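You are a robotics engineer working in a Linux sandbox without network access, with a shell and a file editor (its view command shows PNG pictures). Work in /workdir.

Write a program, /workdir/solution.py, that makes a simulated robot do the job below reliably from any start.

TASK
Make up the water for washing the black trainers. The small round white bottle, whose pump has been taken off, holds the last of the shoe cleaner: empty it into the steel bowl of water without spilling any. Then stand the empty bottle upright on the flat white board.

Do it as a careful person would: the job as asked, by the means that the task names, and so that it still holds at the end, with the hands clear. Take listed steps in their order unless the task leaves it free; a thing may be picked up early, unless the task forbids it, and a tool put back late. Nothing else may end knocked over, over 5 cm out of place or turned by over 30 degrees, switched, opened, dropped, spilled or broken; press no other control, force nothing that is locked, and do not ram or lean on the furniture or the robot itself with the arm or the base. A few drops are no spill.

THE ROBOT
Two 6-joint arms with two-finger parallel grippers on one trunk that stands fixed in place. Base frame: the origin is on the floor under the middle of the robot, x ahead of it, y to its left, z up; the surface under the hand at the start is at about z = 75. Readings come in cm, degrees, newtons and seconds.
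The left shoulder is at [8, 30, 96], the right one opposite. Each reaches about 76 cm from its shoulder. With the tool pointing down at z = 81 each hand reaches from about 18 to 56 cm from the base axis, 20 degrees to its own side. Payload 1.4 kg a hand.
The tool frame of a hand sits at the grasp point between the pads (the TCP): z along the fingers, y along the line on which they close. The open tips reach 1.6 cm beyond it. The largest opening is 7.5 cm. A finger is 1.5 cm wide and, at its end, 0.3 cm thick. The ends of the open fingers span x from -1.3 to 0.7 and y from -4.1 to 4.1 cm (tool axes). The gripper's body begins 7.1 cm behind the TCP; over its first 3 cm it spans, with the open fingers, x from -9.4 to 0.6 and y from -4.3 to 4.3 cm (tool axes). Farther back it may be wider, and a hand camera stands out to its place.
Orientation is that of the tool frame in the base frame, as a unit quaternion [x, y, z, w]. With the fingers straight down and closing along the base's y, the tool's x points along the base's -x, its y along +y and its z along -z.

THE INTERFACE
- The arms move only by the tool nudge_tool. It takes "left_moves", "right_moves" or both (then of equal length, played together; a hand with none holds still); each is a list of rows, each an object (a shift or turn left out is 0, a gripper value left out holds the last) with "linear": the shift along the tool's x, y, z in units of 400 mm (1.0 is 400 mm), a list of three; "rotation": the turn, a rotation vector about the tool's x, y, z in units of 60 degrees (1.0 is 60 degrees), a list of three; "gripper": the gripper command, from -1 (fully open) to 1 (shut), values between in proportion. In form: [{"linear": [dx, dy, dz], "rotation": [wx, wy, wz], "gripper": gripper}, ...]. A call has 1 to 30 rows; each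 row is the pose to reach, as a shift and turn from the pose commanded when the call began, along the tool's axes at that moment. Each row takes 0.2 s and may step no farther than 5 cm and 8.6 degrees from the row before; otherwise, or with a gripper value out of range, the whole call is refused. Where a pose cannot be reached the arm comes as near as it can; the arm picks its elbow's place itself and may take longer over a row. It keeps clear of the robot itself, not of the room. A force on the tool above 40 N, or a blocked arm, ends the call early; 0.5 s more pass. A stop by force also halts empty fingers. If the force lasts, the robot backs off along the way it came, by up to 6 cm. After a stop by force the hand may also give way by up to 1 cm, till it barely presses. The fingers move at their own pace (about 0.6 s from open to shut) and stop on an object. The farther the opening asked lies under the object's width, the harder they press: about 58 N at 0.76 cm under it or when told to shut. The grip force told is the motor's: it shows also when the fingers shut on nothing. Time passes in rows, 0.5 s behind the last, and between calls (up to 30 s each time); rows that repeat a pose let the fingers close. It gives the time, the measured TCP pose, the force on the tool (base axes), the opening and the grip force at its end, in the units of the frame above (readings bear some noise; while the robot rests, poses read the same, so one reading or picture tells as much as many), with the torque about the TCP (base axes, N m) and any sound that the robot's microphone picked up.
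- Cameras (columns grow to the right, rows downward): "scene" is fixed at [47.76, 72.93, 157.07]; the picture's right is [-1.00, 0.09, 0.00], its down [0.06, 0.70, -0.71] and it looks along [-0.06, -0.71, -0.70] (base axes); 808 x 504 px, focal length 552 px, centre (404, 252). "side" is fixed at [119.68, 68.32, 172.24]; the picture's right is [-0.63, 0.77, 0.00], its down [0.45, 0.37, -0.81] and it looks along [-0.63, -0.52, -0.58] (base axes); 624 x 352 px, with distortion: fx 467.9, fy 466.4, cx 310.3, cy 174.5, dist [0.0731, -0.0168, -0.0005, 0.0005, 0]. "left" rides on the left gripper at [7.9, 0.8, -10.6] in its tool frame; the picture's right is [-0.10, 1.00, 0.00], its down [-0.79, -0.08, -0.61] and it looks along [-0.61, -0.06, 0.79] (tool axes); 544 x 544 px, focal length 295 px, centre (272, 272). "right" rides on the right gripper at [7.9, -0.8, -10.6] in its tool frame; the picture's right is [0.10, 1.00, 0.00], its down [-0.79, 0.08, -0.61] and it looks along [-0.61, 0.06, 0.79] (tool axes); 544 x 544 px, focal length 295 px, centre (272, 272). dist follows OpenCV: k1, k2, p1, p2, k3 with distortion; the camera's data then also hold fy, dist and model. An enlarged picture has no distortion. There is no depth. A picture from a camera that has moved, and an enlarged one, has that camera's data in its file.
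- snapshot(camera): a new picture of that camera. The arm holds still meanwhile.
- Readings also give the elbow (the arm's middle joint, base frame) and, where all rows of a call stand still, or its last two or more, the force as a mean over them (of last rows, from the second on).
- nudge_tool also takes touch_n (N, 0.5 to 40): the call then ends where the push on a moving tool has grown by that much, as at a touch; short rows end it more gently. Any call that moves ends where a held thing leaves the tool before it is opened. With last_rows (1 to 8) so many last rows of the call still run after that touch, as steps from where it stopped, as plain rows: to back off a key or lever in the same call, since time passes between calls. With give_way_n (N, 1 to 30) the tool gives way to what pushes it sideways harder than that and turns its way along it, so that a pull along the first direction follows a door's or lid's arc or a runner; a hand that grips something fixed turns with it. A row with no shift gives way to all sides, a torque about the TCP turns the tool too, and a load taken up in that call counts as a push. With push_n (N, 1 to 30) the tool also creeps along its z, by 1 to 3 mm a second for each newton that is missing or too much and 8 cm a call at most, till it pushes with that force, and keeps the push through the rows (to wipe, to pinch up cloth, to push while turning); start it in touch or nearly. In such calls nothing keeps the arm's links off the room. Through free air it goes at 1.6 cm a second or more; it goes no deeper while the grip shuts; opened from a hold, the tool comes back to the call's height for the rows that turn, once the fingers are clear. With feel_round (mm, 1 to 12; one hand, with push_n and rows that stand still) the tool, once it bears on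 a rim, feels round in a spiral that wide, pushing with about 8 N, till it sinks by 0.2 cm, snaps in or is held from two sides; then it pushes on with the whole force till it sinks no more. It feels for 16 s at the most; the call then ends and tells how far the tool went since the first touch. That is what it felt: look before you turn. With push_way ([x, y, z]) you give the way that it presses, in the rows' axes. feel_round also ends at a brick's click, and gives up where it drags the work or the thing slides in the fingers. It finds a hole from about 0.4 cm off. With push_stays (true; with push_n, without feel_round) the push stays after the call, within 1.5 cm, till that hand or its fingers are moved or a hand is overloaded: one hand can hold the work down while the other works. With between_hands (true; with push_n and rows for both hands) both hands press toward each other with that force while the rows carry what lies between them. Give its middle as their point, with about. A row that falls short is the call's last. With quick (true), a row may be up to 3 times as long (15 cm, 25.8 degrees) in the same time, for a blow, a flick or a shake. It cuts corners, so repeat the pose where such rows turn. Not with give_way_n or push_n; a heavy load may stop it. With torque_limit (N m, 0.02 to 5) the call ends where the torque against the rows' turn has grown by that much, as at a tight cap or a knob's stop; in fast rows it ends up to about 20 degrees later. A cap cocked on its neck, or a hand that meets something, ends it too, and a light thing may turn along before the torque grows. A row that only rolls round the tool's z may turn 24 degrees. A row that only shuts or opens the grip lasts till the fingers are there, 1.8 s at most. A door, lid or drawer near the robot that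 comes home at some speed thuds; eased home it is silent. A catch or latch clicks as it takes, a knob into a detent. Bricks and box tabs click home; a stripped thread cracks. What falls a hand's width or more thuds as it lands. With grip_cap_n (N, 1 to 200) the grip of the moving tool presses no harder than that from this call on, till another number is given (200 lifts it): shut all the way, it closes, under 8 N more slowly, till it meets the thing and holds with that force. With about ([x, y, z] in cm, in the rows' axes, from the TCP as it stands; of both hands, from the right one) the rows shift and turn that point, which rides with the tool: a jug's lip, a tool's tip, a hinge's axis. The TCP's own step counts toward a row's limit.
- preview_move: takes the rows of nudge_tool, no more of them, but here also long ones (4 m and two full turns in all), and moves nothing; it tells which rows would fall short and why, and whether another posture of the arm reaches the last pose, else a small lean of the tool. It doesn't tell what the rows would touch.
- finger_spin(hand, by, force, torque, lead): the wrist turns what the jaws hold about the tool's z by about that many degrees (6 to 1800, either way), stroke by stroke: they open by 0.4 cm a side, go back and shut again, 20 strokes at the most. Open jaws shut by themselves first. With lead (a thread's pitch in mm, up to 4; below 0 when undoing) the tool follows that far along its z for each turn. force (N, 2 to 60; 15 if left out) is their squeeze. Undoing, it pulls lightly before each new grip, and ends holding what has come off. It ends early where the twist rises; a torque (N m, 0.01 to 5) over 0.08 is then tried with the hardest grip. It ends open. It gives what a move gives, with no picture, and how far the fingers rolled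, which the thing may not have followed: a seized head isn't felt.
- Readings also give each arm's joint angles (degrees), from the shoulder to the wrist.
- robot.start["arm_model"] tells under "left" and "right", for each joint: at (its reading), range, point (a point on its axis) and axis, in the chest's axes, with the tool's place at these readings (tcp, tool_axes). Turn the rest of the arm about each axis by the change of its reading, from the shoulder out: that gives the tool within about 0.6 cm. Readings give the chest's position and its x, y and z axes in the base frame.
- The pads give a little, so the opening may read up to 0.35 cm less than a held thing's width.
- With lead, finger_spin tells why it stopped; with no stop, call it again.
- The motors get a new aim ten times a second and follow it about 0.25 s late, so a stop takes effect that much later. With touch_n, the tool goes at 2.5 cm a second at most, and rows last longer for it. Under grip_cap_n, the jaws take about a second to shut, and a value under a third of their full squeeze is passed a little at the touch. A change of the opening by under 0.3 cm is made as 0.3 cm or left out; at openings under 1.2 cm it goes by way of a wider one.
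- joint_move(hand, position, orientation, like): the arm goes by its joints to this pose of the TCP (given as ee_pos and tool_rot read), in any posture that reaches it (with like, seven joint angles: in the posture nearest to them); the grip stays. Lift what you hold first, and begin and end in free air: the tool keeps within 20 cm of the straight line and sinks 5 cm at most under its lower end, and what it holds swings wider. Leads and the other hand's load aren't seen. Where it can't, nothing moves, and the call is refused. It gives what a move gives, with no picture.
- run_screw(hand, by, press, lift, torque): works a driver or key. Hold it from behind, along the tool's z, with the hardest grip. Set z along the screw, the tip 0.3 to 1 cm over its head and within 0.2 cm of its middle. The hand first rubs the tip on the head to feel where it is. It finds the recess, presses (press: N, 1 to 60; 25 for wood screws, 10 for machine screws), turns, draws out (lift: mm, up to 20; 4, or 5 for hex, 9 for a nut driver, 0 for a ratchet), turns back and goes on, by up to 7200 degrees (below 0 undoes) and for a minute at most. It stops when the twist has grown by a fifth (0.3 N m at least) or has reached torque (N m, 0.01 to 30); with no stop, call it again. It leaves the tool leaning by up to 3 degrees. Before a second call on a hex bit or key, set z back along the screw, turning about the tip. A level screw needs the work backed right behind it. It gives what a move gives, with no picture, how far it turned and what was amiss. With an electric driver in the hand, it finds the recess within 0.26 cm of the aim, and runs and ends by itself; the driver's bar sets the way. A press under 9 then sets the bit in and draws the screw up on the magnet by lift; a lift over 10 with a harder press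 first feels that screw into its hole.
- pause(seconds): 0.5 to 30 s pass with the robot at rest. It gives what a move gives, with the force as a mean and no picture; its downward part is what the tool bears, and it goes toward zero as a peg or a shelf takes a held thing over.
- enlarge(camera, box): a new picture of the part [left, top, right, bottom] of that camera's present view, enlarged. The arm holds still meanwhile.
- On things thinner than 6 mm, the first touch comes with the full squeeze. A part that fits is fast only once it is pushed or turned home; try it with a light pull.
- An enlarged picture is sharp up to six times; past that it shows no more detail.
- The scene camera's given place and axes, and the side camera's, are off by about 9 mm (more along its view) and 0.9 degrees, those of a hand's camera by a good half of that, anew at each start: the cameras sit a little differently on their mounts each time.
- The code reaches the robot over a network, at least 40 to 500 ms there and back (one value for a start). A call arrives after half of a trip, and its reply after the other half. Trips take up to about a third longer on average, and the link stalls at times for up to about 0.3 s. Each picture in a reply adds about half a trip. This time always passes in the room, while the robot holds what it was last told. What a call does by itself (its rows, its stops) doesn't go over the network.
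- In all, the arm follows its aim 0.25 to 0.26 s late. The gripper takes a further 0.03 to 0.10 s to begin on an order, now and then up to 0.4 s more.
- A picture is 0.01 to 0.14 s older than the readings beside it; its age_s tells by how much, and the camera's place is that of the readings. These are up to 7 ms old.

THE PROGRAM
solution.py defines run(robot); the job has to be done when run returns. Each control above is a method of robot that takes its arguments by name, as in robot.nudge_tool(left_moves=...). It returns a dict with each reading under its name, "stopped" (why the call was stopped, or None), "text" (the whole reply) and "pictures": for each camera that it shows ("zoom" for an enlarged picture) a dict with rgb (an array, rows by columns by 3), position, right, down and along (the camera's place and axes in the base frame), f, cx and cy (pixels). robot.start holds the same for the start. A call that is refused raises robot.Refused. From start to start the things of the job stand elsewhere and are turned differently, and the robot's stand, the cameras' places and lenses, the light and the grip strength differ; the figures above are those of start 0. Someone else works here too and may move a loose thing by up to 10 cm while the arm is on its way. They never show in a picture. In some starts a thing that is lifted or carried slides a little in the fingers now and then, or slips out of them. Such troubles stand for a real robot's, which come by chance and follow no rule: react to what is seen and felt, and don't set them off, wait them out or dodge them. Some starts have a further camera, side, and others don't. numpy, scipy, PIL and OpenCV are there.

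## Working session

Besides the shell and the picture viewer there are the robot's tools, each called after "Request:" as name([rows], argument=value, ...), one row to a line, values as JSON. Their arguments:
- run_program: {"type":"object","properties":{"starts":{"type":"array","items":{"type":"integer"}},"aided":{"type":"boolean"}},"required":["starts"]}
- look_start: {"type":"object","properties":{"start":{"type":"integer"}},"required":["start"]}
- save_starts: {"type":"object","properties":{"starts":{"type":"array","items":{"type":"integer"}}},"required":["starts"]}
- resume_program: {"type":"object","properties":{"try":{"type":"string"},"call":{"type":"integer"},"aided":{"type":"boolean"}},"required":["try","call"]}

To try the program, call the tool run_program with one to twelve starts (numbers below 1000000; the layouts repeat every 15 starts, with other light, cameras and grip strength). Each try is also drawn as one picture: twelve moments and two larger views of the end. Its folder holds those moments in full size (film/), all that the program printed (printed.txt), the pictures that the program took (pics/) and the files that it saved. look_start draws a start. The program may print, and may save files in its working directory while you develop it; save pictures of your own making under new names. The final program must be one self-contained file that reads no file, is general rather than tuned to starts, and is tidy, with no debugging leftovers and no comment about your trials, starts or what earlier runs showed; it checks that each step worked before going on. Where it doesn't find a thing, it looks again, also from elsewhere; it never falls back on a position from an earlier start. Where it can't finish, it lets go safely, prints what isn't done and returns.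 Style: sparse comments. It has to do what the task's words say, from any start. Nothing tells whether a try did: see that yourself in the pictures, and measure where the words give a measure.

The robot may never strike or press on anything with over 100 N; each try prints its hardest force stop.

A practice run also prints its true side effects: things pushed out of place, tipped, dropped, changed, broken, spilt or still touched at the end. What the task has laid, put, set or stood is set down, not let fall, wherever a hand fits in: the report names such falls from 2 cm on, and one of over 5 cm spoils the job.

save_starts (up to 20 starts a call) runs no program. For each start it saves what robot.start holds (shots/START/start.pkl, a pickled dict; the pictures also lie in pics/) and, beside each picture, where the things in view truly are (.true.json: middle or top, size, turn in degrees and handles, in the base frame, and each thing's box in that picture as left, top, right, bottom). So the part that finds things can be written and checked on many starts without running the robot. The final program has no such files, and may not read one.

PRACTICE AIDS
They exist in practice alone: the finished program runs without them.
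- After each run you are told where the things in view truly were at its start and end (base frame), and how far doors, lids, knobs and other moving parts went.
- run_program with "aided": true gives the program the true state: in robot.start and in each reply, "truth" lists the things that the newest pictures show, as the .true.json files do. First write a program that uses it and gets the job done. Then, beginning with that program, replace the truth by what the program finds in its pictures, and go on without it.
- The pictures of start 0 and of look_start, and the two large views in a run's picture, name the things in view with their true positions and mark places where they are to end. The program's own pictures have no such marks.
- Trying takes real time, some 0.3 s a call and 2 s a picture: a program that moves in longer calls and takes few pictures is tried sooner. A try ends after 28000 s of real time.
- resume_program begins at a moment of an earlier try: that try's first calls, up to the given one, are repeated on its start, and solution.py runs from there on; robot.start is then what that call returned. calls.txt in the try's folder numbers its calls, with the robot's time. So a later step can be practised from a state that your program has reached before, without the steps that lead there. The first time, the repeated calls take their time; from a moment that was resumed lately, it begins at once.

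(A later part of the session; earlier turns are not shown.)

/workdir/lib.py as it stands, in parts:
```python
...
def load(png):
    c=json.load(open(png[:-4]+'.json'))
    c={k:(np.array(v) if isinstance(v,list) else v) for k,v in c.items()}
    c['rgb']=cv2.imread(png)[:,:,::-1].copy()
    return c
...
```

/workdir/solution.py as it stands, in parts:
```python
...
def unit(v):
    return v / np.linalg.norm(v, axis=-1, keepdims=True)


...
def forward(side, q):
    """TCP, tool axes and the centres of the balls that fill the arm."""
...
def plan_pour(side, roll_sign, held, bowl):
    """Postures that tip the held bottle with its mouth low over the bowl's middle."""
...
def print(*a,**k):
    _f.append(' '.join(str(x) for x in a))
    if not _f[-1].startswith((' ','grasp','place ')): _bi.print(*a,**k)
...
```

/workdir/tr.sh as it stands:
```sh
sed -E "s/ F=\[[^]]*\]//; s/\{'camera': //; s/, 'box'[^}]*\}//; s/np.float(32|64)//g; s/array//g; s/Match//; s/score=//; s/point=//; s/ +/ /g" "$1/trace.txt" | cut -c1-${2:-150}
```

Request:
run_program(starts=[3000,3008,3003,3005,3007,3010,3013,3024], aided=true)

```text
start 3000: the program ran to its end; ended at 209 s after 89 calls; force stops 0; side effects: none; picture: runs/015_start3000/film.png
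truly, at the start (base frame, cm): foam cleaner bottle middle [31.7, -21.3, 81.2], turned 50.0 degrees; steel bowl middle [63.7, -4.4, 79.8], turned 90.0 degrees; white shelf board middle [34.9, 25.9, 76.1], turned -171.0 degrees; pump collar middle [43.1, -38.0, 78.4], turned 142.0 degrees; foam cleaner pump middle [51.2, -36.8, 76.3], slid to -0.0 (shut 0.0, open 1.3); stiff nylon shoe brush middle [62.5, -30.8, 76.8], turned 99.0 degrees; horsehair shoe brush middle [62.1, -37.6, 77.2], turned 99.0 degrees; narrow detail brush middle [63.2, -22.7, 75.5], turned 107.0 degrees; red sole brush middle [62.6, 10.9, 77.0], turned 78.0 degrees; laptop lid middle [67.8, 36.8, 86.6], turned to 111.0 degrees (shut 0.0, open 111.0); tongue of the black left trainer middle [64.8, -48.1, 83.8], turned to -0.0 degrees (shut 0.0, open 50.0); black left trainer middle [64.6, -47.9, 81.1], turned 98.0 degrees; laptop grave key middle [73.4, 21.5, 76.5], slid to -0.0 (shut 0.0, open 0.2); laptop one key middle [73.9, 23.4, 76.5], slid to -0.0 (shut 0.0, open 0.2); laptop two key middle [74.4, 25.2, 76.5], slid to -0.0 (shut 0.0, open 0.2); laptop three key middle [74.9, 27.0, 76.5], slid to -0.0 (shut 0.0, open 0.2)
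truly, at the end (base frame, cm): foam cleaner bottle middle [34.4, 30.6, 83.4], turned 114.0 degrees; steel bowl middle [63.7, -4.4, 79.8], turned 90.0 degrees; white shelf board middle [34.9, 25.9, 76.1], turned -171.0 degrees; pump collar middle [43.1, -38.0, 78.4], turned 142.0 degrees
truly, parts that move: foam cleaner pump slides from 0 (shut) to 13 (open) mm: -0 at the start, -0 to -0 on the way, -0 at the end; laptop lid turns from 0 (shut) to 111 (open) degrees: 111 at the start, 111 to 111 on the way, 111 at the end; tongue of the black left trainer turns from 0 (shut) to 50 (open) degrees: -0 at the start, -0 to -0 on the way, -0 at the end; laptop grave key slides from 0 (shut) to 2 (open) mm: -0 at the start, -0 to -0 on the way, -0 at the end; laptop one key slides from 0 (shut) to 2 (open) mm: -0 at the start, -0 to -0 on the way, -0 at the end; laptop two key slides from 0 (shut) to 2 (open) mm: -0 at the start, -0 to -0 on the way, -0 at the end; laptop three key slides from 0 (shut) to 2 (open) mm: -0 at the start, -0 to -0 on the way, -0 at the end; laptop four key slides from 0 (shut) to 2 (open) mm: -0 at the start, -0 to -0 on the way, -0 at the end
fault shifts (bottle, bowl, board) [ 6. -6.] [2. 7.] [ 0. -7.]
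Setback: the bowl is not where it was
Done: the cleaner is in the bowl and the bottle stands on the board.

start 3008: the program ran to its end; ended at 118 s after 46 calls; force stops 0; side effects: none; picture: runs/015_start3008/film.png
truly, at the start (base frame, cm): foam cleaner bottle middle [49.4, -21.4, 81.2], turned 84.0 degrees; steel bowl middle [73.7, -4.4, 79.8], turned 90.0 degrees; white shelf board middle [48.2, 7.1, 76.1], turned 91.0 degrees; pump collar middle [53.1, -38.0, 78.4], turned 142.0 degrees; foam cleaner pump middle [61.2, -36.8, 76.3], slid to -0.0 (shut 0.0, open 1.3); stiff nylon shoe brush middle [72.5, -30.8, 76.8], turned 99.0 degrees; horsehair shoe brush middle [72.1, -37.6, 77.2], turned 99.0 degrees; narrow detail brush middle [73.2, -22.7, 75.5], turned 107.0 degrees; red sole brush middle [72.6, 10.9, 77.0], turned 78.0 degrees; laptop lid middle [77.8, 36.8, 86.6], turned to 111.0 degrees (shut 0.0, open 111.0); tongue of the black left trainer middle [74.8, -48.1, 83.8], turned to -0.0 degrees (shut 0.0, open 50.0); black left trainer middle [74.6, -47.9, 81.1], turned 98.0 degrees
truly, at the end (base frame, cm): foam cleaner bottle middle [48.0, 5.6, 83.4], turned 128.0 degrees; steel bowl middle [73.7, -4.4, 79.8], turned 90.0 degrees; white shelf board middle [48.2, 7.1, 76.1], turned 91.0 degrees
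truly, parts that move: foam cleaner pump slides from 0 (shut) to 13 (open) mm: -0 at the start, -0 to -0 on the way, -0 at the end; laptop lid turns from 0 (shut) to 111 (open) degrees: 111 at the start, 111 to 111 on the way, 111 at the end; tongue of the black left trainer turns from 0 (shut) to 50 (open) degrees: -0 at the start, -0 to -0 on the way, -0 at the end; tongue of the black right trainer turns from 0 (shut) to 50 (open) degrees: -0 at the start, -0 to -0 on the way, -0 at the end; laptop grave key slides from 0 (shut) to 2 (open) mm: -0 at the start, -0 to -0 on the way, -0 at the end; laptop tab key slides from 0 (shut) to 2 (open) mm: -0 at the start, -0 to -0 on the way, -0 at the end; laptop caps key slides from 0 (shut) to 2 (open) mm: -0 at the start, -0 to -0 on the way, -0 at the end; laptop one key slides from 0 (shut) to 2 (open) mm: -0 at the start, -0 to -0 on the way, -0 at the end
fault shifts (bottle, bowl, board) [ 6. -2.] [6. 7.] [ 3. -9.]
Setback: there is no bare spot for the bottle in reach
Done: the cleaner is in the bowl and the bottle stands on the board.

start 3003: the program ran to its end; ended at 122 s after 59 calls; force stops 0; side effects: none; picture: runs/015_start3003/film.png
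truly, at the start (base frame, cm): foam cleaner bottle middle [39.6, -20.2, 81.2], turned 58.0 degrees; steel bowl middle [68.7, -4.4, 79.8], turned 90.0 degrees; white shelf board middle [39.2, 5.5, 76.1], turned -2.0 degrees; pump collar middle [48.1, -38.0, 78.4], turned 142.0 degrees; foam cleaner pump middle [56.2, -36.8, 76.3], slid to -0.0 (shut 0.0, open 1.3); stiff nylon shoe brush middle [67.5, -30.8, 76.8], turned 99.0 degrees; horsehair shoe brush middle [67.1, -37.6, 77.2], turned 99.0 degrees; narrow detail brush middle [68.2, -22.7, 75.5], turned 107.0 degrees; red sole brush middle [67.6, 10.9, 77.0], turned 78.0 degrees; laptop lid middle [72.8, 36.8, 86.6], turned to 111.0 degrees (shut 0.0, open 111.0); tongue of the black left trainer middle [69.8, -48.1, 83.8], turned to -0.0 degrees (shut 0.0, open 50.0); black left trainer middle [69.6, -47.9, 81.1], turned 98.0 degrees; laptop esc key middle [76.9, 22.0, 76.5], slid to -0.0 (shut 0.0, open 0.2); laptop f one key middle [77.4, 23.8, 76.5], slid to -0.0 (shut 0.0, open 0.2); laptop f two key middle [77.9, 25.6, 76.5], slid to -0.0 (shut 0.0, open 0.2); laptop f three key middle [78.4, 27.4, 76.5], slid to -0.0 (shut 0.0, open 0.2)
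truly, at the end (base frame, cm): foam cleaner bottle middle [39.8, 2.6, 83.4], turned 96.0 degrees; steel bowl middle [68.7, -4.4, 79.8], turned 90.0 degrees; white shelf board middle [39.2, 5.5, 76.1], turned -2.0 degrees; pump collar middle [48.1, -38.0, 78.4], turned 142.0 degrees
truly, parts that move: foam cleaner pump slides from 0 (shut) to 13 (open) mm: -0 at the start, -0 to -0 on the way, -0 at the end; laptop lid turns from 0 (shut) to 111 (open) degrees: 111 at the start, 111 to 111 on the way, 111 at the end; tongue of the black left trainer turns from 0 (shut) to 50 (open) degrees: -0 at the start, -0 to -0 on the way, -0 at the end; laptop esc key slides from 0 (shut) to 2 (open) mm: -0 at the start, -0 to -0 on the way, -0 at the end; laptop f one key slides from 0 (shut) to 2 (open) mm: -0 at the start, -0 to -0 on the way, -0 at the end; laptop f two key slides from 0 (shut) to 2 (open) mm: -0 at the start, -0 to -0 on the way, -0 at the end; laptop f three key slides from 0 (shut) to 2 (open) mm: -0 at the start, -0 to -0 on the way, -0 at the end; laptop f four key slides from 0 (shut) to 2 (open) mm: -0 at the start, -0 to -0 on the way, -0 at the end
fault shifts (bottle, bowl, board) [ 3. -9.] [9. 4.] [-5.  5.]
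Done: the cleaner is in the bowl and the bottle stands on the board.

start 3005: the program ran to its end; ended at 126 s after 57 calls; force stops 0; side effects: none; picture: runs/015_start3005/film.png
truly, at the start (base frame, cm): foam cleaner bottle middle [48.1, -26.7, 81.2], turned -15.0 degrees; steel bowl middle [68.7, -4.4, 79.8], turned 90.0 degrees; white shelf board middle [38.3, 4.7, 76.1], turned 70.0 degrees; pump collar middle [48.1, -38.0, 78.4], turned 142.0 degrees; foam cleaner pump middle [56.2, -36.8, 76.3], slid to -0.0 (shut 0.0, open 1.3); stiff nylon shoe brush middle [67.5, -30.8, 76.8], turned 99.0 degrees; horsehair shoe brush middle [67.1, -37.6, 77.2], turned 99.0 degrees; narrow detail brush middle [68.2, -22.7, 75.5], turned 107.0 degrees; red sole brush middle [67.6, 10.9, 77.0], turned 78.0 degrees; laptop lid middle [72.8, 36.8, 86.6], turned to 111.0 degrees (shut 0.0, open 111.0); tongue of the black left trainer middle [69.8, -48.1, 83.8], turned to -0.0 degrees (shut 0.0, open 50.0); black left trainer middle [69.6, -47.9, 81.1], turned 98.0 degrees; laptop esc key middle [76.9, 22.0, 76.5], slid to -0.0 (shut 0.0, open 0.2); laptop f one key middle [77.4, 23.8, 76.5], slid to -0.0 (shut 0.0, open 0.2); laptop f two key middle [77.9, 25.6, 76.5], slid to -0.0 (shut 0.0, open 0.2); laptop f three key middle [78.4, 27.4, 76.5], slid to -0.0 (shut 0.0, open 0.2)
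truly, at the end (base frame, cm): foam cleaner bottle middle [38.1, 6.9, 83.4], turned 36.0 degrees; steel bowl middle [68.7, -4.4, 79.8], turned 90.0 degrees; white shelf board middle [38.3, 4.7, 76.1], turned 70.0 degrees
truly, parts that move: foam cleaner pump slides from 0 (shut) to 13 (open) mm: -0 at the start, -0 to -0 on the way, -0 at the end; laptop lid turns from 0 (shut) to 111 (open) degrees: 111 at the start, 111 to 111 on the way, 111 at the end; tongue of the black left trainer turns from 0 (shut) to 50 (open) degrees: -0 at the start, -0 to -0 on the way, -0 at the end; laptop esc key slides from 0 (shut) to 2 (open) mm: -0 at the start, -0 to -0 on the way, -0 at the end; laptop f one key slides from 0 (shut) to 2 (open) mm: -0 at the start, -0 to -0 on the way, -0 at the end; laptop f two key slides from 0 (shut) to 2 (open) mm: -0 at the start, -0 to -0 on the way, -0 at the end; laptop f three key slides from 0 (shut) to 2 (open) mm: -0 at the start, -0 to -0 on the way, -0 at the end; laptop f four key slides from 0 (shut) to 2 (open) mm: -0 at the start, -0 to -0 on the way, -0 at the end
fault shifts (bottle, bowl, board) [5. 6.] [ 7. -2.] [-6.  3.]
Done: the cleaner is in the bowl and the bottle stands on the board.

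start 3007: the program ran to its end; ended at 118 s after 54 calls; force stops 0; side effects: none; picture: runs/015_start3007/film.png
truly, at the start (base frame, cm): foam cleaner bottle middle [40.0, -22.2, 81.2], turned 9.0 degrees; steel bowl middle [68.7, -4.4, 79.8], turned 90.0 degrees; white shelf board middle [39.3, 15.0, 76.1], turned 72.0 degrees; pump collar middle [48.1, -38.0, 78.4], turned 142.0 degrees; foam cleaner pump middle [56.2, -36.8, 76.3], slid to -0.0 (shut 0.0, open 1.3); stiff nylon shoe brush middle [67.5, -30.8, 76.8], turned 99.0 degrees; horsehair shoe brush middle [67.1, -37.6, 77.2], turned 99.0 degrees; narrow detail brush middle [68.2, -22.7, 75.5], turned 107.0 degrees; red sole brush middle [67.6, 10.9, 77.0], turned 78.0 degrees; laptop lid middle [72.8, 36.8, 86.6], turned to 111.0 degrees (shut 0.0, open 111.0); tongue of the black left trainer middle [69.8, -48.1, 83.8], turned to -0.0 degrees (shut 0.0, open 50.0); black left trainer middle [69.6, -47.9, 81.1], turned 98.0 degrees; long-handled scouring brush middle [83.2, 13.8, 76.7], turned 83.0 degrees
truly, at the end (base frame, cm): foam cleaner bottle middle [41.8, 12.9, 83.4], turned 71.0 degrees; steel bowl middle [68.7, -4.4, 79.8], turned 90.0 degrees; white shelf board middle [39.3, 15.0, 76.1], turned 72.0 degrees; pump collar middle [48.1, -38.0, 78.4], turned 142.0 degrees
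truly, parts that move: foam cleaner pump slides from 0 (shut) to 13 (open) mm: -0 at the start, -0 to -0 on the way, -0 at the end; laptop lid turns from 0 (shut) to 111 (open) degrees: 111 at the start, 111 to 111 on the way, 111 at the end; tongue of the black left trainer turns from 0 (shut) to 50 (open) degrees: -0 at the start, -0 to -0 on the way, -0 at the end; tongue of the black right trainer turns from 0 (shut) to 50 (open) degrees: -0 at the start, -0 to -0 on the way, -0 at the end; laptop space key slides from 0 (shut) to 2 (open) mm: -0 at the start, -0 to -0 on the way, -0 at the end; laptop caps key slides from 0 (shut) to 2 (open) mm: -0 at the start, -0 to -0 on the way, -0 at the end; laptop shift key slides from 0 (shut) to 2 (open) mm: -0 at the start, -0 to -0 on the way, -0 at the end; laptop ctrl key slides from 0 (shut) to 2 (open) mm: -0 at the start, -0 to -0 on the way, -0 at the end
fault shifts (bottle, bowl, board) [7. 6.] [3. 6.] [ 8. -2.]
Done: the cleaner is in the bowl and the bottle stands on the board.

start 3010: the program ran to its end; ended at 129 s after 53 calls; force stops 0; side effects: none; picture: runs/015_start3010/film.png
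truly, at the start (base frame, cm): foam cleaner bottle middle [49.5, -29.2, 81.2], turned 62.0 degrees; steel bowl middle [68.7, -4.4, 79.8], turned 90.0 degrees; white shelf board middle [37.1, 10.0, 76.1], turned 101.0 degrees; red sole brush middle [67.6, 10.9, 77.0], turned 78.0 degrees; laptop lid middle [72.8, 36.8, 86.6], turned to 111.0 degrees (shut 0.0, open 111.0); pump collar middle [48.1, -38.0, 78.4], turned 142.0 degrees; foam cleaner pump middle [56.2, -36.8, 76.3], slid to -0.0 (shut 0.0, open 1.3); long-handled scouring brush middle [83.2, 13.8, 76.7], turned 83.0 degrees; laptop tab key middle [80.4, 21.5, 76.5], slid to -0.0 (shut 0.0, open 0.2); laptop q key middle [81.0, 23.7, 76.5], slid to -0.0 (shut 0.0, open 0.2); laptop w key middle [81.5, 25.6, 76.5], slid to -0.0 (shut 0.0, open 0.2); laptop e key middle [82.0, 27.4, 76.5], slid to -0.0 (shut 0.0, open 0.2); tongue of the black left trainer middle [69.8, -48.1, 83.8], turned to -0.0 degrees (shut 0.0, open 50.0); laptop r key middle [82.5, 29.2, 76.5], slid to -0.0 (shut 0.0, open 0.2)
truly, at the end (base frame, cm): foam cleaner bottle middle [35.4, 10.1, 83.4], turned -112.0 degrees; steel bowl middle [68.7, -4.4, 79.8], turned 90.0 degrees; white shelf board middle [37.1, 10.0, 76.1], turned 101.0 degrees; pump collar middle [48.1, -38.0, 78.4], turned 142.0 degrees
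truly, parts that move: laptop lid turns from 0 (shut) to 111 (open) degrees: 111 at the start, 111 to 111 on the way, 111 at the end; foam cleaner pump slides from 0 (shut) to 13 (open) mm: -0 at the start, -0 to -0 on the way, -0 at the end; laptop tab key slides from 0 (shut) to 2 (open) mm: -0 at the start, -0 to -0 on the way, -0 at the end; laptop q key slides from 0 (shut) to 2 (open) mm: -0 at the start, -0 to -0 on the way, -0 at the end; laptop w key slides from 0 (shut) to 2 (open) mm: -0 at the start, -0 to -0 on the way, -0 at the end; laptop e key slides from 0 (shut) to 2 (open) mm: -0 at the start, -0 to -0 on the way, -0 at the end; tongue of the black left trainer turns from 0 (shut) to 50 (open) degrees: -0 at the start, -0 to -0 on the way, -0 at the end; laptop r key slides from 0 (shut) to 2 (open) mm: -0 at the start, -0 to -0 on the way, -0 at the end
fault shifts (bottle, bowl, board) [ 6. -1.] [-5. -8.] [-8. -4.]
Done: the cleaner is in the bowl and the bottle stands on the board.

start 3013: the program ran to its end; ended at 161 s after 70 calls; force stops 0; side effects: none; picture: runs/015_start3013/film.png
truly, at the start (base frame, cm): foam cleaner bottle middle [47.7, -28.2, 81.2], turned -157.0 degrees; steel bowl middle [68.7, -4.4, 79.8], turned 90.0 degrees; white shelf board middle [38.1, 9.7, 76.1], turned -78.0 degrees; pump collar middle [48.1, -38.0, 78.4], turned 142.0 degrees; foam cleaner pump middle [56.2, -36.8, 76.3], slid to -0.0 (shut 0.0, open 1.3); stiff nylon shoe brush middle [67.5, -30.8, 76.8], turned 99.0 degrees; horsehair shoe brush middle [67.1, -37.6, 77.2], turned 99.0 degrees; narrow detail brush middle [68.2, -22.7, 75.5], turned 107.0 degrees; red sole brush middle [67.6, 10.9, 77.0], turned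 78.0 degrees; laptop lid middle [72.8, 36.8, 86.6], turned to 111.0 degrees (shut 0.0, open 111.0); tongue of the black left trainer middle [69.8, -48.1, 83.8], turned to -0.0 degrees (shut 0.0, open 50.0); black left trainer middle [69.6, -47.9, 81.1], turned 98.0 degrees; long-handled scouring brush middle [83.2, 13.8, 76.7], turned 83.0 degrees
truly, at the end (base frame, cm): foam cleaner bottle middle [37.3, 11.5, 83.4], turned -89.0 degrees; steel bowl middle [68.7, -4.4, 79.8], turned 90.0 degrees; white shelf board middle [38.1, 9.7, 76.1], turned -78.0 degrees
truly, parts that move: foam cleaner pump slides from 0 (shut) to 13 (open) mm: -0 at the start, -0 to -0 on the way, -0 at the end; laptop lid turns from 0 (shut) to 111 (open) degrees: 111 at the start, 111 to 111 on the way, 111 at the end; tongue of the black left trainer turns from 0 (shut) to 50 (open) degrees: -0 at the start, -0 to -0 on the way, -0 at the end; tongue of the black right trainer turns from 0 (shut) to 50 (open) degrees: -0 at the start, -0 to -0 on the way, -0 at the end; laptop ctrl key slides from 0 (shut) to 2 (open) mm: -0 at the start, -0 to -0 on the way, -0 at the end; laptop shift key slides from 0 (shut) to 2 (open) mm: -0 at the start, -0 to -0 on the way, -0 at the end; laptop fn key slides from 0 (shut) to 2 (open) mm: -0 at the start, -0 to -0 on the way, -0 at the end; laptop z key slides from 0 (shut) to 2 (open) mm: -0 at the start, -0 to -0 on the way, -0 at the end
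fault shifts (bottle, bowl, board) [ -2. -10.] [ 9. -2.] [6. 1.]
Setback: the right arm was stopped: stopped in row 5 (right hand): the arm was blocked; the commanded pose is now the measured one
Done: the cleaner is in the bowl and the bottle stands on the board.

start 3024: the program ran to its end; ended at 186 s after 78 calls; force stops 0; side effects: none; picture: runs/015_start3024/film.png
truly, at the start (base frame, cm): foam cleaner bottle middle [53.0, -17.1, 81.2], turned 39.0 degrees; steel bowl middle [68.7, 0.6, 79.8], turned 90.0 degrees; white shelf board middle [38.4, 29.6, 76.1], turned -79.0 degrees; pump collar middle [48.1, -33.0, 78.4], turned 142.0 degrees; foam cleaner pump middle [56.2, -31.8, 76.3], slid to -0.0 (shut 0.0, open 1.3); horsehair shoe brush middle [67.1, -32.6, 77.2], turned 99.0 degrees; red sole brush middle [67.6, 15.9, 77.0], turned 78.0 degrees; stiff nylon shoe brush middle [67.5, -25.8, 76.8], turned 99.0 degrees; narrow detail brush middle [68.2, -17.7, 75.5], turned 107.0 degrees; tongue of the black left trainer middle [69.8, -43.1, 83.8], turned to -0.0 degrees (shut 0.0, open 50.0); laptop lid middle [72.8, 41.8, 86.6], turned to 111.0 degrees (shut 0.0, open 111.0); black left trainer middle [69.6, -42.9, 81.1], turned 98.0 degrees; laptop esc key middle [76.9, 27.0, 76.5], slid to -0.0 (shut 0.0, open 0.2); laptop f one key middle [77.4, 28.8, 76.5], slid to -0.0 (shut 0.0, open 0.2); laptop f two key middle [77.9, 30.6, 76.5], slid to -0.0 (shut 0.0, open 0.2); long-handled scouring brush middle [83.2, 18.8, 76.7], turned 83.0 degrees
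truly, at the end (base frame, cm): foam cleaner bottle middle [39.7, 33.0, 83.4], turned 97.0 degrees; steel bowl middle [68.7, 0.6, 79.8], turned 90.0 degrees; white shelf board middle [38.4, 29.6, 76.1], turned -79.0 degrees
truly, parts that move: foam cleaner pump slides from 0 (shut) to 13 (open) mm: -0 at the start, -0 to -0 on the way, -0 at the end; tongue of the black left trainer turns from 0 (shut) to 50 (open) degrees: -0 at the start, -0 to -0 on the way, -0 at the end; laptop lid turns from 0 (shut) to 111 (open) degrees: 111 at the start, 111 to 111 on the way, 111 at the end; laptop esc key slides from 0 (shut) to 2 (open) mm: -0 at the start, -0 to -0 on the way, -0 at the end; laptop f one key slides from 0 (shut) to 2 (open) mm: -0 at the start, -0 to -0 on the way, -0 at the end; laptop f two key slides from 0 (shut) to 2 (open) mm: -0 at the start, -0 to -0 on the way, -0 at the end; laptop f three key slides from 0 (shut) to 2 (open) mm: -0 at the start, -0 to -0 on the way, -0 at the end; laptop grave key slides from 0 (shut) to 2 (open) mm: -0 at the start, -0 to -0 on the way, -0 at the end
fault shifts (bottle, bowl, board) [-6. -3.] [5. 4.] [3. 9.]
Done: the cleaner is in the bowl and the bottle stands on the board.
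```

```bash
cd /workdir && sh tr.sh runs/015_start3013 170 | head -60
```

```text
 #1 t=2.2 r get_clear>rise n=7 p=[40.04, -30.33, 96.41] w=7.5 g=0.2 B=[47.7, -28.2, 81.2] tilt 0 
 #2 t=4.5 l get_clear>rise n=7 p=[39.7, 30.29, 96.27] w=7.5 g=0.3 B=[47.7, -28.2, 81.2] tilt 0 
 #3 t=8.4 r _faulty>survey>park>travel n=15 p=[17.79, -47.07, 105.24] w=7.5 g=0.0 B=[47.7, -28.2, 81.2] tilt 0 
 #4 t=12.3 l _faulty>survey>park>travel n=14 p=[17.74, 46.98, 105.39] w=7.5 g=0.0 B=[47.7, -28.2, 81.2] tilt 0 
 #5 pic 'scene' start _faulty>survey>map_table>fixed_views B=[47.7, -28.2, 81.2] tilt 0
 agree 0.89 [68.55 -3.2 84.6 ] 0.0 [(0.89, 1.9)]
 agree 0.89 [38.4 10.6 77.2] 102.0 [(0.89, 2.4)]
 agree 1.05 [ 47.76 -26.6 75. ] 0.0 [(1.05, 2.7)]
fault shifts (bottle, bowl, board) [ -2. -10.] [ 9. -2.] [6. 1.]
 #6 t=18.9 r pick_up>spot_from_above>travel n=16 p=[32.01, -46.91, 103.63] w=7.5 g=0.0 B=[47.7, -28.2, 81.2] tilt 0 
 #7 t=23.1 r pick_up>spot_from_above>travel n=16 p=[47.49, -33.08, 97.5] w=7.5 g=0.0 B=[47.7, -28.2, 81.2] tilt 0 
 #8 pic 'right'} start pick_up>spot_from_above B=[47.7, -28.2, 81.2] tilt 0
 sight_standing [ 47.32 -28.59 75.37]
 #9 t=25.4 r pick_up>travel n=3 p=[47.5, -28.6, 93.27] w=7.5 g=0.0 B=[47.7, -28.2, 81.2] tilt 0 
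 #10 t=27.2 r pick_up>close_in>settle>line n=5 p=[47.28, -28.68, 89.18] w=7.5 g=0.2 B=[47.7, -28.2, 81.2] tilt 0 
 #11 pic 'right'} start pick_up>close_in B=[47.7, -28.2, 81.2] tilt 0
 sight_standing [ 48.4 -28.51 75.11]
 #12 t=29.3 r pick_up>close_in>settle>line n=2 p=[48.23, -28.38, 89.05] w=7.5 g=0.1 B=[47.7, -28.2, 81.2] tilt 0 
 #13 t=30.4 r pick_up>close_in>settle>line n=1 p=[48.38, -28.45, 89.19] w=7.5 g=0.1 B=[47.7, -28.2, 81.2] tilt 0 
 #14 pic 'right'} start pick_up>close_in B=[47.7, -28.2, 81.2] tilt 0
 sight_standing [ 48.45 -28.7 75.25]
 #15 t=32.2 r pick_up>close_in>settle>line n=1 p=[48.47, -28.72, 89.2] w=7.5 g=0.0 B=[47.7, -28.2, 81.2] tilt 0 
 #16 t=33.4 r pick_up>close_in>settle>line n=1 p=[48.31, -28.75, 89.25] w=7.5 g=0.0 B=[47.7, -28.2, 81.2] tilt 0 
 #17 t=34.4 r pick_up>close_in>settle>line n=1 p=[48.61, -28.63, 89.59] w=7.5 g=0.1 B=[47.7, -28.2, 81.2] tilt 0 
 #18 pic 'right'} start pick_up>close_in B=[47.7, -28.2, 81.2] tilt 0
 sight_standing [ 48.36 -28.67 75.18]
 #19 t=36.2 r pick_up>close_in>settle>line n=1 p=[48.44, -28.7, 89.72] w=7.5 g=0.1 B=[47.7, -28.2, 81.2] tilt 0 
 #20 pic 'right'} start pick_up>close_in B=[47.7, -28.2, 81.2] tilt 0
 sight_standing [ 48.32 -28.65 75.23]
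 #21 t=39.5 r pick_up>close_in>settle>line n=8 p=[48.63, -28.64, 83.93] w=7.5 g=0.1 B=[47.7, -28.2, 81.2] tilt 0 
 #22 t=40.8 r pick_up>close_in>settle>line n=2 p=[48.07, -28.81, 82.93] w=7.5 g=0.0 B=[47.7, -28.2, 81.2] tilt 0 
 #23 t=41.8 r pick_up>close_in>settle>line n=1 p=[48.23, -28.85, 82.81] w=7.5 g=0.2 B=[47.7, -28.2, 81.2] tilt 0 
 #24 pic 'right'} start pick_up>close_in B=[47.7, -28.2, 81.2] tilt 0
 sight_standing [ 49.14 -28.21 75.12]
 #25 t=43.8 r pick_up>close_in>settle>line n=2 p=[49.3, -28.13, 83.12] w=7.5 g=0.0 B=[47.7, -28.2, 81.2] tilt 0 
 #26 pic 'right'} start pick_up>close_in B=[47.7, -28.2, 81.2] tilt 0
 sight_standing [ 49.1 -28.16 75.32]
 #27 t=47.6 r pick_up>grip n=1 p=[49.26, -28.1, 83.13] w=4.16 g=7.0 B=[48.5, -28.2, 81.3] tilt 6 
 #28 t=49.0 r pick_up>grip n=3 p=[49.26, -28.09, 83.13] w=3.47 g=10.2 B=[48.5, -28.2, 81.3] tilt 7 
 #29 t=50.5 r pick_up>grip n=3 p=[49.26, -28.08, 83.13] w=3.47 g=10.0 B=[48.5, -28.2, 81.3] tilt 7 
 #30 t=53.7 r pick_up>rise n=11 p=[49.2, -28.2, 94.2] w=3.47 g=10.2 B=[48.3, -28.3, 92.3] tilt 5 
 #31 pic 'right'} start pick_up B=[48.3, -28.3, 92.3] tilt 5
 look_into 0.77 [ 2.77 0.01 -3.51] [ 0.56 0. -0.83] [0.16 0.19] along 4.46
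 #32 t=59.8 r _fpour>pour>travel n=21 p=[63.54, -14.5, 119.05] w=3.47 g=10.8 B=[63.0, -13.6, 120.3] tilt 65 
 #33 t=64.8 r _fpour>pour>travel n=20 p=[75.52, -1.46, 92.03] w=3.47 g=10.7 B=[74.6, -0.5, 103.4] tilt 69 
 #34 pic 'scene' start _fpour>pour>fixed_views B=[74.1, -0.7, 105.4] tilt 71
 #35 pic 'right'} start _fpour>pour B=[73.7, -0.9, 104.1] tilt 70
 look_into 0.74 [ 2.54 -0.01 -3.26] [ 0.53 0. -0.85] [0.14 0.27] along 4.11
 agree 0.61 [68.4 -3.21 84.6 ] 0.0 [(0.2, 3.0), (0.61, 1.9), (0.09, 1.7)]
 #36 t=69.1 r _fpour>pour>travel n=5 p=[69.51, 1.21, 98.45] w=3.47 g=10.8 B=[61.9, -1.4, 92.3] tilt 58 ['stops so far: 1', 'stopped in row 5 (right hand): the arm was blo
Setback: the right arm was stopped: stopped in row 5 (right hand): the arm was blocked; the commanded pose is now the measured one
 #37 t=73.3 r recover>retire>travel n=17 p=[59.93, -14.18, 110.22] w=3.47 g=10.2 B=[57.9, -13.6, 102.8] tilt 45 ['stops so far: 1']
 #38 t=77.6 r recover>retire>travel n=17 p=[50.0, -27.14, 94.87] w=3.47 g=10.3 B=[49.8, -26.9, 91.6] tilt 11 ['stops so far: 1']
 #39 pic 'scene' start recover>map_table>fixed_views B=[49.8, -26.9, 91.6] tilt 11
 agree 0.84 [68.55 -3.2 84.6 ] 0.0 [(0.84, 1.9)]
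 agree 1.08 [39.18 10.75 77.2 ] 102.0 [(0.2, 3.0), (0.88, 2.4)]
 #40 t=84.0 r _fpour>pour>travel n=17 p=[61.72, -13.11, 109.8] w=3.47 g=10.7 B=[62.5, -11.3, 109.6] tilt 55 ['stops so far: 1']
 #41 t=88.0 r _fpour>pour>travel n=16 p=[70.41, 1.19, 95.81] w=3.47 g=10.3 B=[70.1, 3.6, 96.0] tilt 60 ['stops so far: 1']
 #42 pic 'scene' start _fpour>pour>fixed_views B=[70.1, 3.6, 95.9] tilt 60
 #43 pic 'right'} start _fpour>pour B=[70.1, 3.6, 95.9] tilt 60
```

View /workdir/runs/015_start3013/film.png

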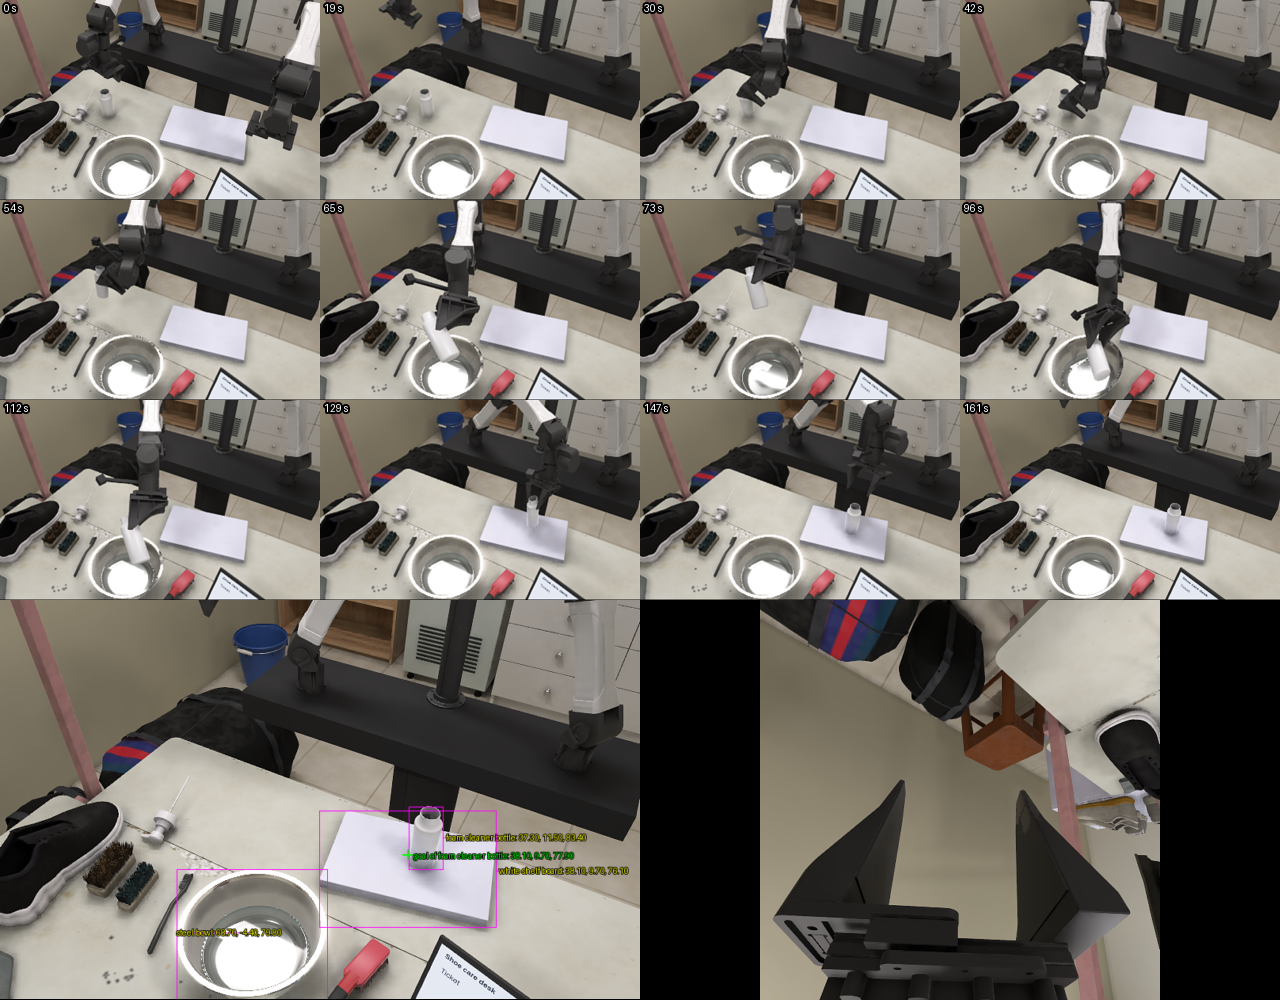

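```bash
cd /workdir && sed -n 30,40p runs/015_start3013/calls.txt | cut -c1-260; grep -E '^  #3[1-7] ' runs/015_start3013/trace.txt; python - <<'E'
import pickle,numpy as np
from solution import *
log=pickle.load(open('runs/015_start3013/log.pkl','rb'))
for e in log:
    if e['n'] in (31,34,35,39,42,43): print(e['n'],e['rd']['t'],e['rd']['right_ee_pos'],e['rd']['right_joint angles'],e['rd']['right_elbow'], e.get('pic',{}).get('position'))
held=(np.array([2.77,0.01,-3.51]),unit(np.array([0.56,0,-0.83])))
np.set_printoptions(suppress=True,precision=1,linewidth=200)
for b in ([77.5,-5.2,84.6],[73.7,-4.4,84.6],[68.7,-4.4,84.6]):
  for roll in (1,-1):
    p,g=plan_pour('right',roll,held,np.array(b)); print(b,roll,g); print(p[[0,3,7,11]]); print(forward('right',p[[0,3,7,11]])[0])
E
```

```text
30 53.7 s nudge_tool
31 54.0 s snapshot
32 59.8 s nudge_tool
33 64.8 s nudge_tool
34 65.2 s enlarge
35 65.8 s snapshot
36 69.1 s nudge_tool
37 73.3 s nudge_tool
38 77.6 s nudge_tool
39 77.9 s enlarge
40 84.0 s nudge_tool
  #31 pic {'camera': 'right'} start pick_up B=[48.3, -28.3, 92.3] tilt 5
  #32 t=59.8 r _fpour>pour>travel n=21 p=[63.54, -14.5, 119.05] F=[-4.3, -2.7, -2.0] w=3.47 g=10.8 B=[63.0, -13.6, 120.3] tilt 65 
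  #33 t=64.8 r _fpour>pour>travel n=20 p=[75.52, -1.46, 92.03] F=[5.1, 2.2, -4.8] w=3.47 g=10.7 B=[74.6, -0.5, 103.4] tilt 69 
  #34 pic {'camera': 'scene', 'box': [0, 228, 560, 504]} start _fpour>pour>fixed_views B=[74.1, -0.7, 105.4] tilt 71
  #35 pic {'camera': 'right'} start _fpour>pour B=[73.7, -0.9, 104.1] tilt 70
  #36 t=69.1 r _fpour>pour>travel n=5 p=[69.51, 1.21, 98.45] F=[-13.6, -8.6, -2.6] w=3.47 g=10.8 B=[61.9, -1.4, 92.3] tilt 58 ['stops so far: 1', 'stopped in row 5 (right hand): the arm was blocked; the commanded pose is now the measured one']
  #37 t=73.3 r recover>retire>travel n=17 p=[59.93, -14.18, 110.22] F=[-7.6, -3.2, -7.1] w=3.47 g=10.2 B=[57.9, -13.6, 102.8] tilt 45 ['stops so far: 1']
31 53.7 [49.2, -28.2, 94.2] [19.9, 45.9, 0.0, 62.8, 82.5, 125.2, -73.0] [25.68, -22.91, 114.39] [ 50.22 -28.08 107.49]
34 64.8 [75.52, -1.46, 92.03] [24.6, 81.0, 0.0, 17.0, 21.5, 86.0, -111.4] [31.51, -18.3, 100.09] [104.58  28.59 154.23]
35 64.8 [75.52, -1.46, 92.03] [24.6, 81.0, 0.0, 17.0, 21.5, 86.0, -111.4] [31.51, -18.3, 100.09] [ 72.36 -11.49 101.43]
39 77.6 [50.0, -27.14, 94.87] [19.8, 39.7, 0.0, 68.5, 74.0, 120.7, -78.3] [23.8, -23.6, 116.29] [104.58  28.59 154.23]
42 88.0 [70.41, 1.19, 95.81] [29.3, 62.9, 0.0, 40.8, 19.5, 90.3, -104.1] [28.22, -17.52, 108.0] [104.58  28.59 154.23]
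43 88.0 [70.41, 1.19, 95.81] [29.3, 62.9, 0.0, 40.8, 19.5, 90.3, -104.1] [28.22, -17.52, 108.0] [ 67.53  -8.96 103.92]
[77.5, -5.2, 84.6] 1 True
[[ 13.9  74.9  12.8  28.8   4.3 111.7]
 [ 15.6  81.8  12.9   2.1  14.7 101.5]
 [ 15.9  85.5  12.9 -16.8  13.4  62.4]
 [ 17.8  82.9  12.9 -28.8   5.5  20.4]]
[[ 78.2  -9.2  94.6]
 [ 80.9  -9.2  95.7]
 [ 80.7  -8.7  95.9]
 [ 79.3  -6.5 102.3]]
[77.5, -5.2, 84.6] -1 True
[[  24.3   74.9   12.8   28.8   -4.3 -111.7]
 [  22.7   81.8   12.9    2.   -14.7 -101.6]
 [  22.4   85.5   12.9  -16.8  -13.4  -62.4]
 [  20.4   82.9   12.9  -28.8   -5.5  -20.5]]
[[ 75.6  -1.6  94.6]
 [ 77.7  -0.   95.7]
 [ 77.9  -0.4  95.9]
 [ 78.2  -3.1 102.3]]
[73.7, -4.4, 84.6] 1 True
[[ 15.   73.9  13.   31.3   1.5 111.2]
 [ 14.7  79.1  13.   12.6   1.9  88.5]
 [ 15.5  79.3  15.9  -5.9  -1.2  51.6]
 [ 17.7  75.9  29.3 -39.8  -0.7  27.5]]
[[ 77.   -7.2  94.7]
 [ 78.9  -6.9  93.9]
 [ 79.1  -5.7  96.1]
 [ 77.1  -5.  102.3]]
[73.7, -4.4, 84.6] -1 True
[[  26.5   73.9   13.    31.3   -1.5 -111.2]
 [  26.8   79.1   13.    12.6   -1.9  -88.5]
 [  25.9   79.3   15.9   -5.9    1.2  -51.6]
 [  23.8   75.9   29.2  -39.9    0.7  -27.6]]
[[ 74.3  -0.1  94.8]
 [ 76.    1.   93.9]
 [ 76.9   0.2  96.1]
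 [ 75.8  -1.7 102.3]]
[68.7, -4.4, 84.6] 1 True
[[ 15.6  61.2  31.7  31.2   0.1 103.5]
 [ 15.8  64.3  32.8  17.6   0.5  72.4]
 [ 18.4  60.5  43.1  -6.1  -0.4  33. ]
 [ 19.8  60.1  58.2 -50.1  -0.5  19.9]]
[[ 73.   -6.8  94.9]
 [ 74.2  -6.5  93.1]
 [ 74.2  -4.6  96.3]
 [ 72.1  -4.4 102.3]]
[68.7, -4.4, 84.6] -1 True
[[  28.8   61.2   31.7   31.2   -0.1 -103.6]
 [  28.6   64.4   32.8   17.6   -0.5  -72.4]
 [  26.    60.5   43.1   -6.2    0.4  -33.1]
 [  24.6   60.1   58.2  -50.1    0.5  -19.9]]
[[ 70.1   0.4  94.9]
 [ 71.2   0.9  93.1]
 [ 72.5  -0.4  96.3]
 [ 71.1  -2.  102.3]]
```

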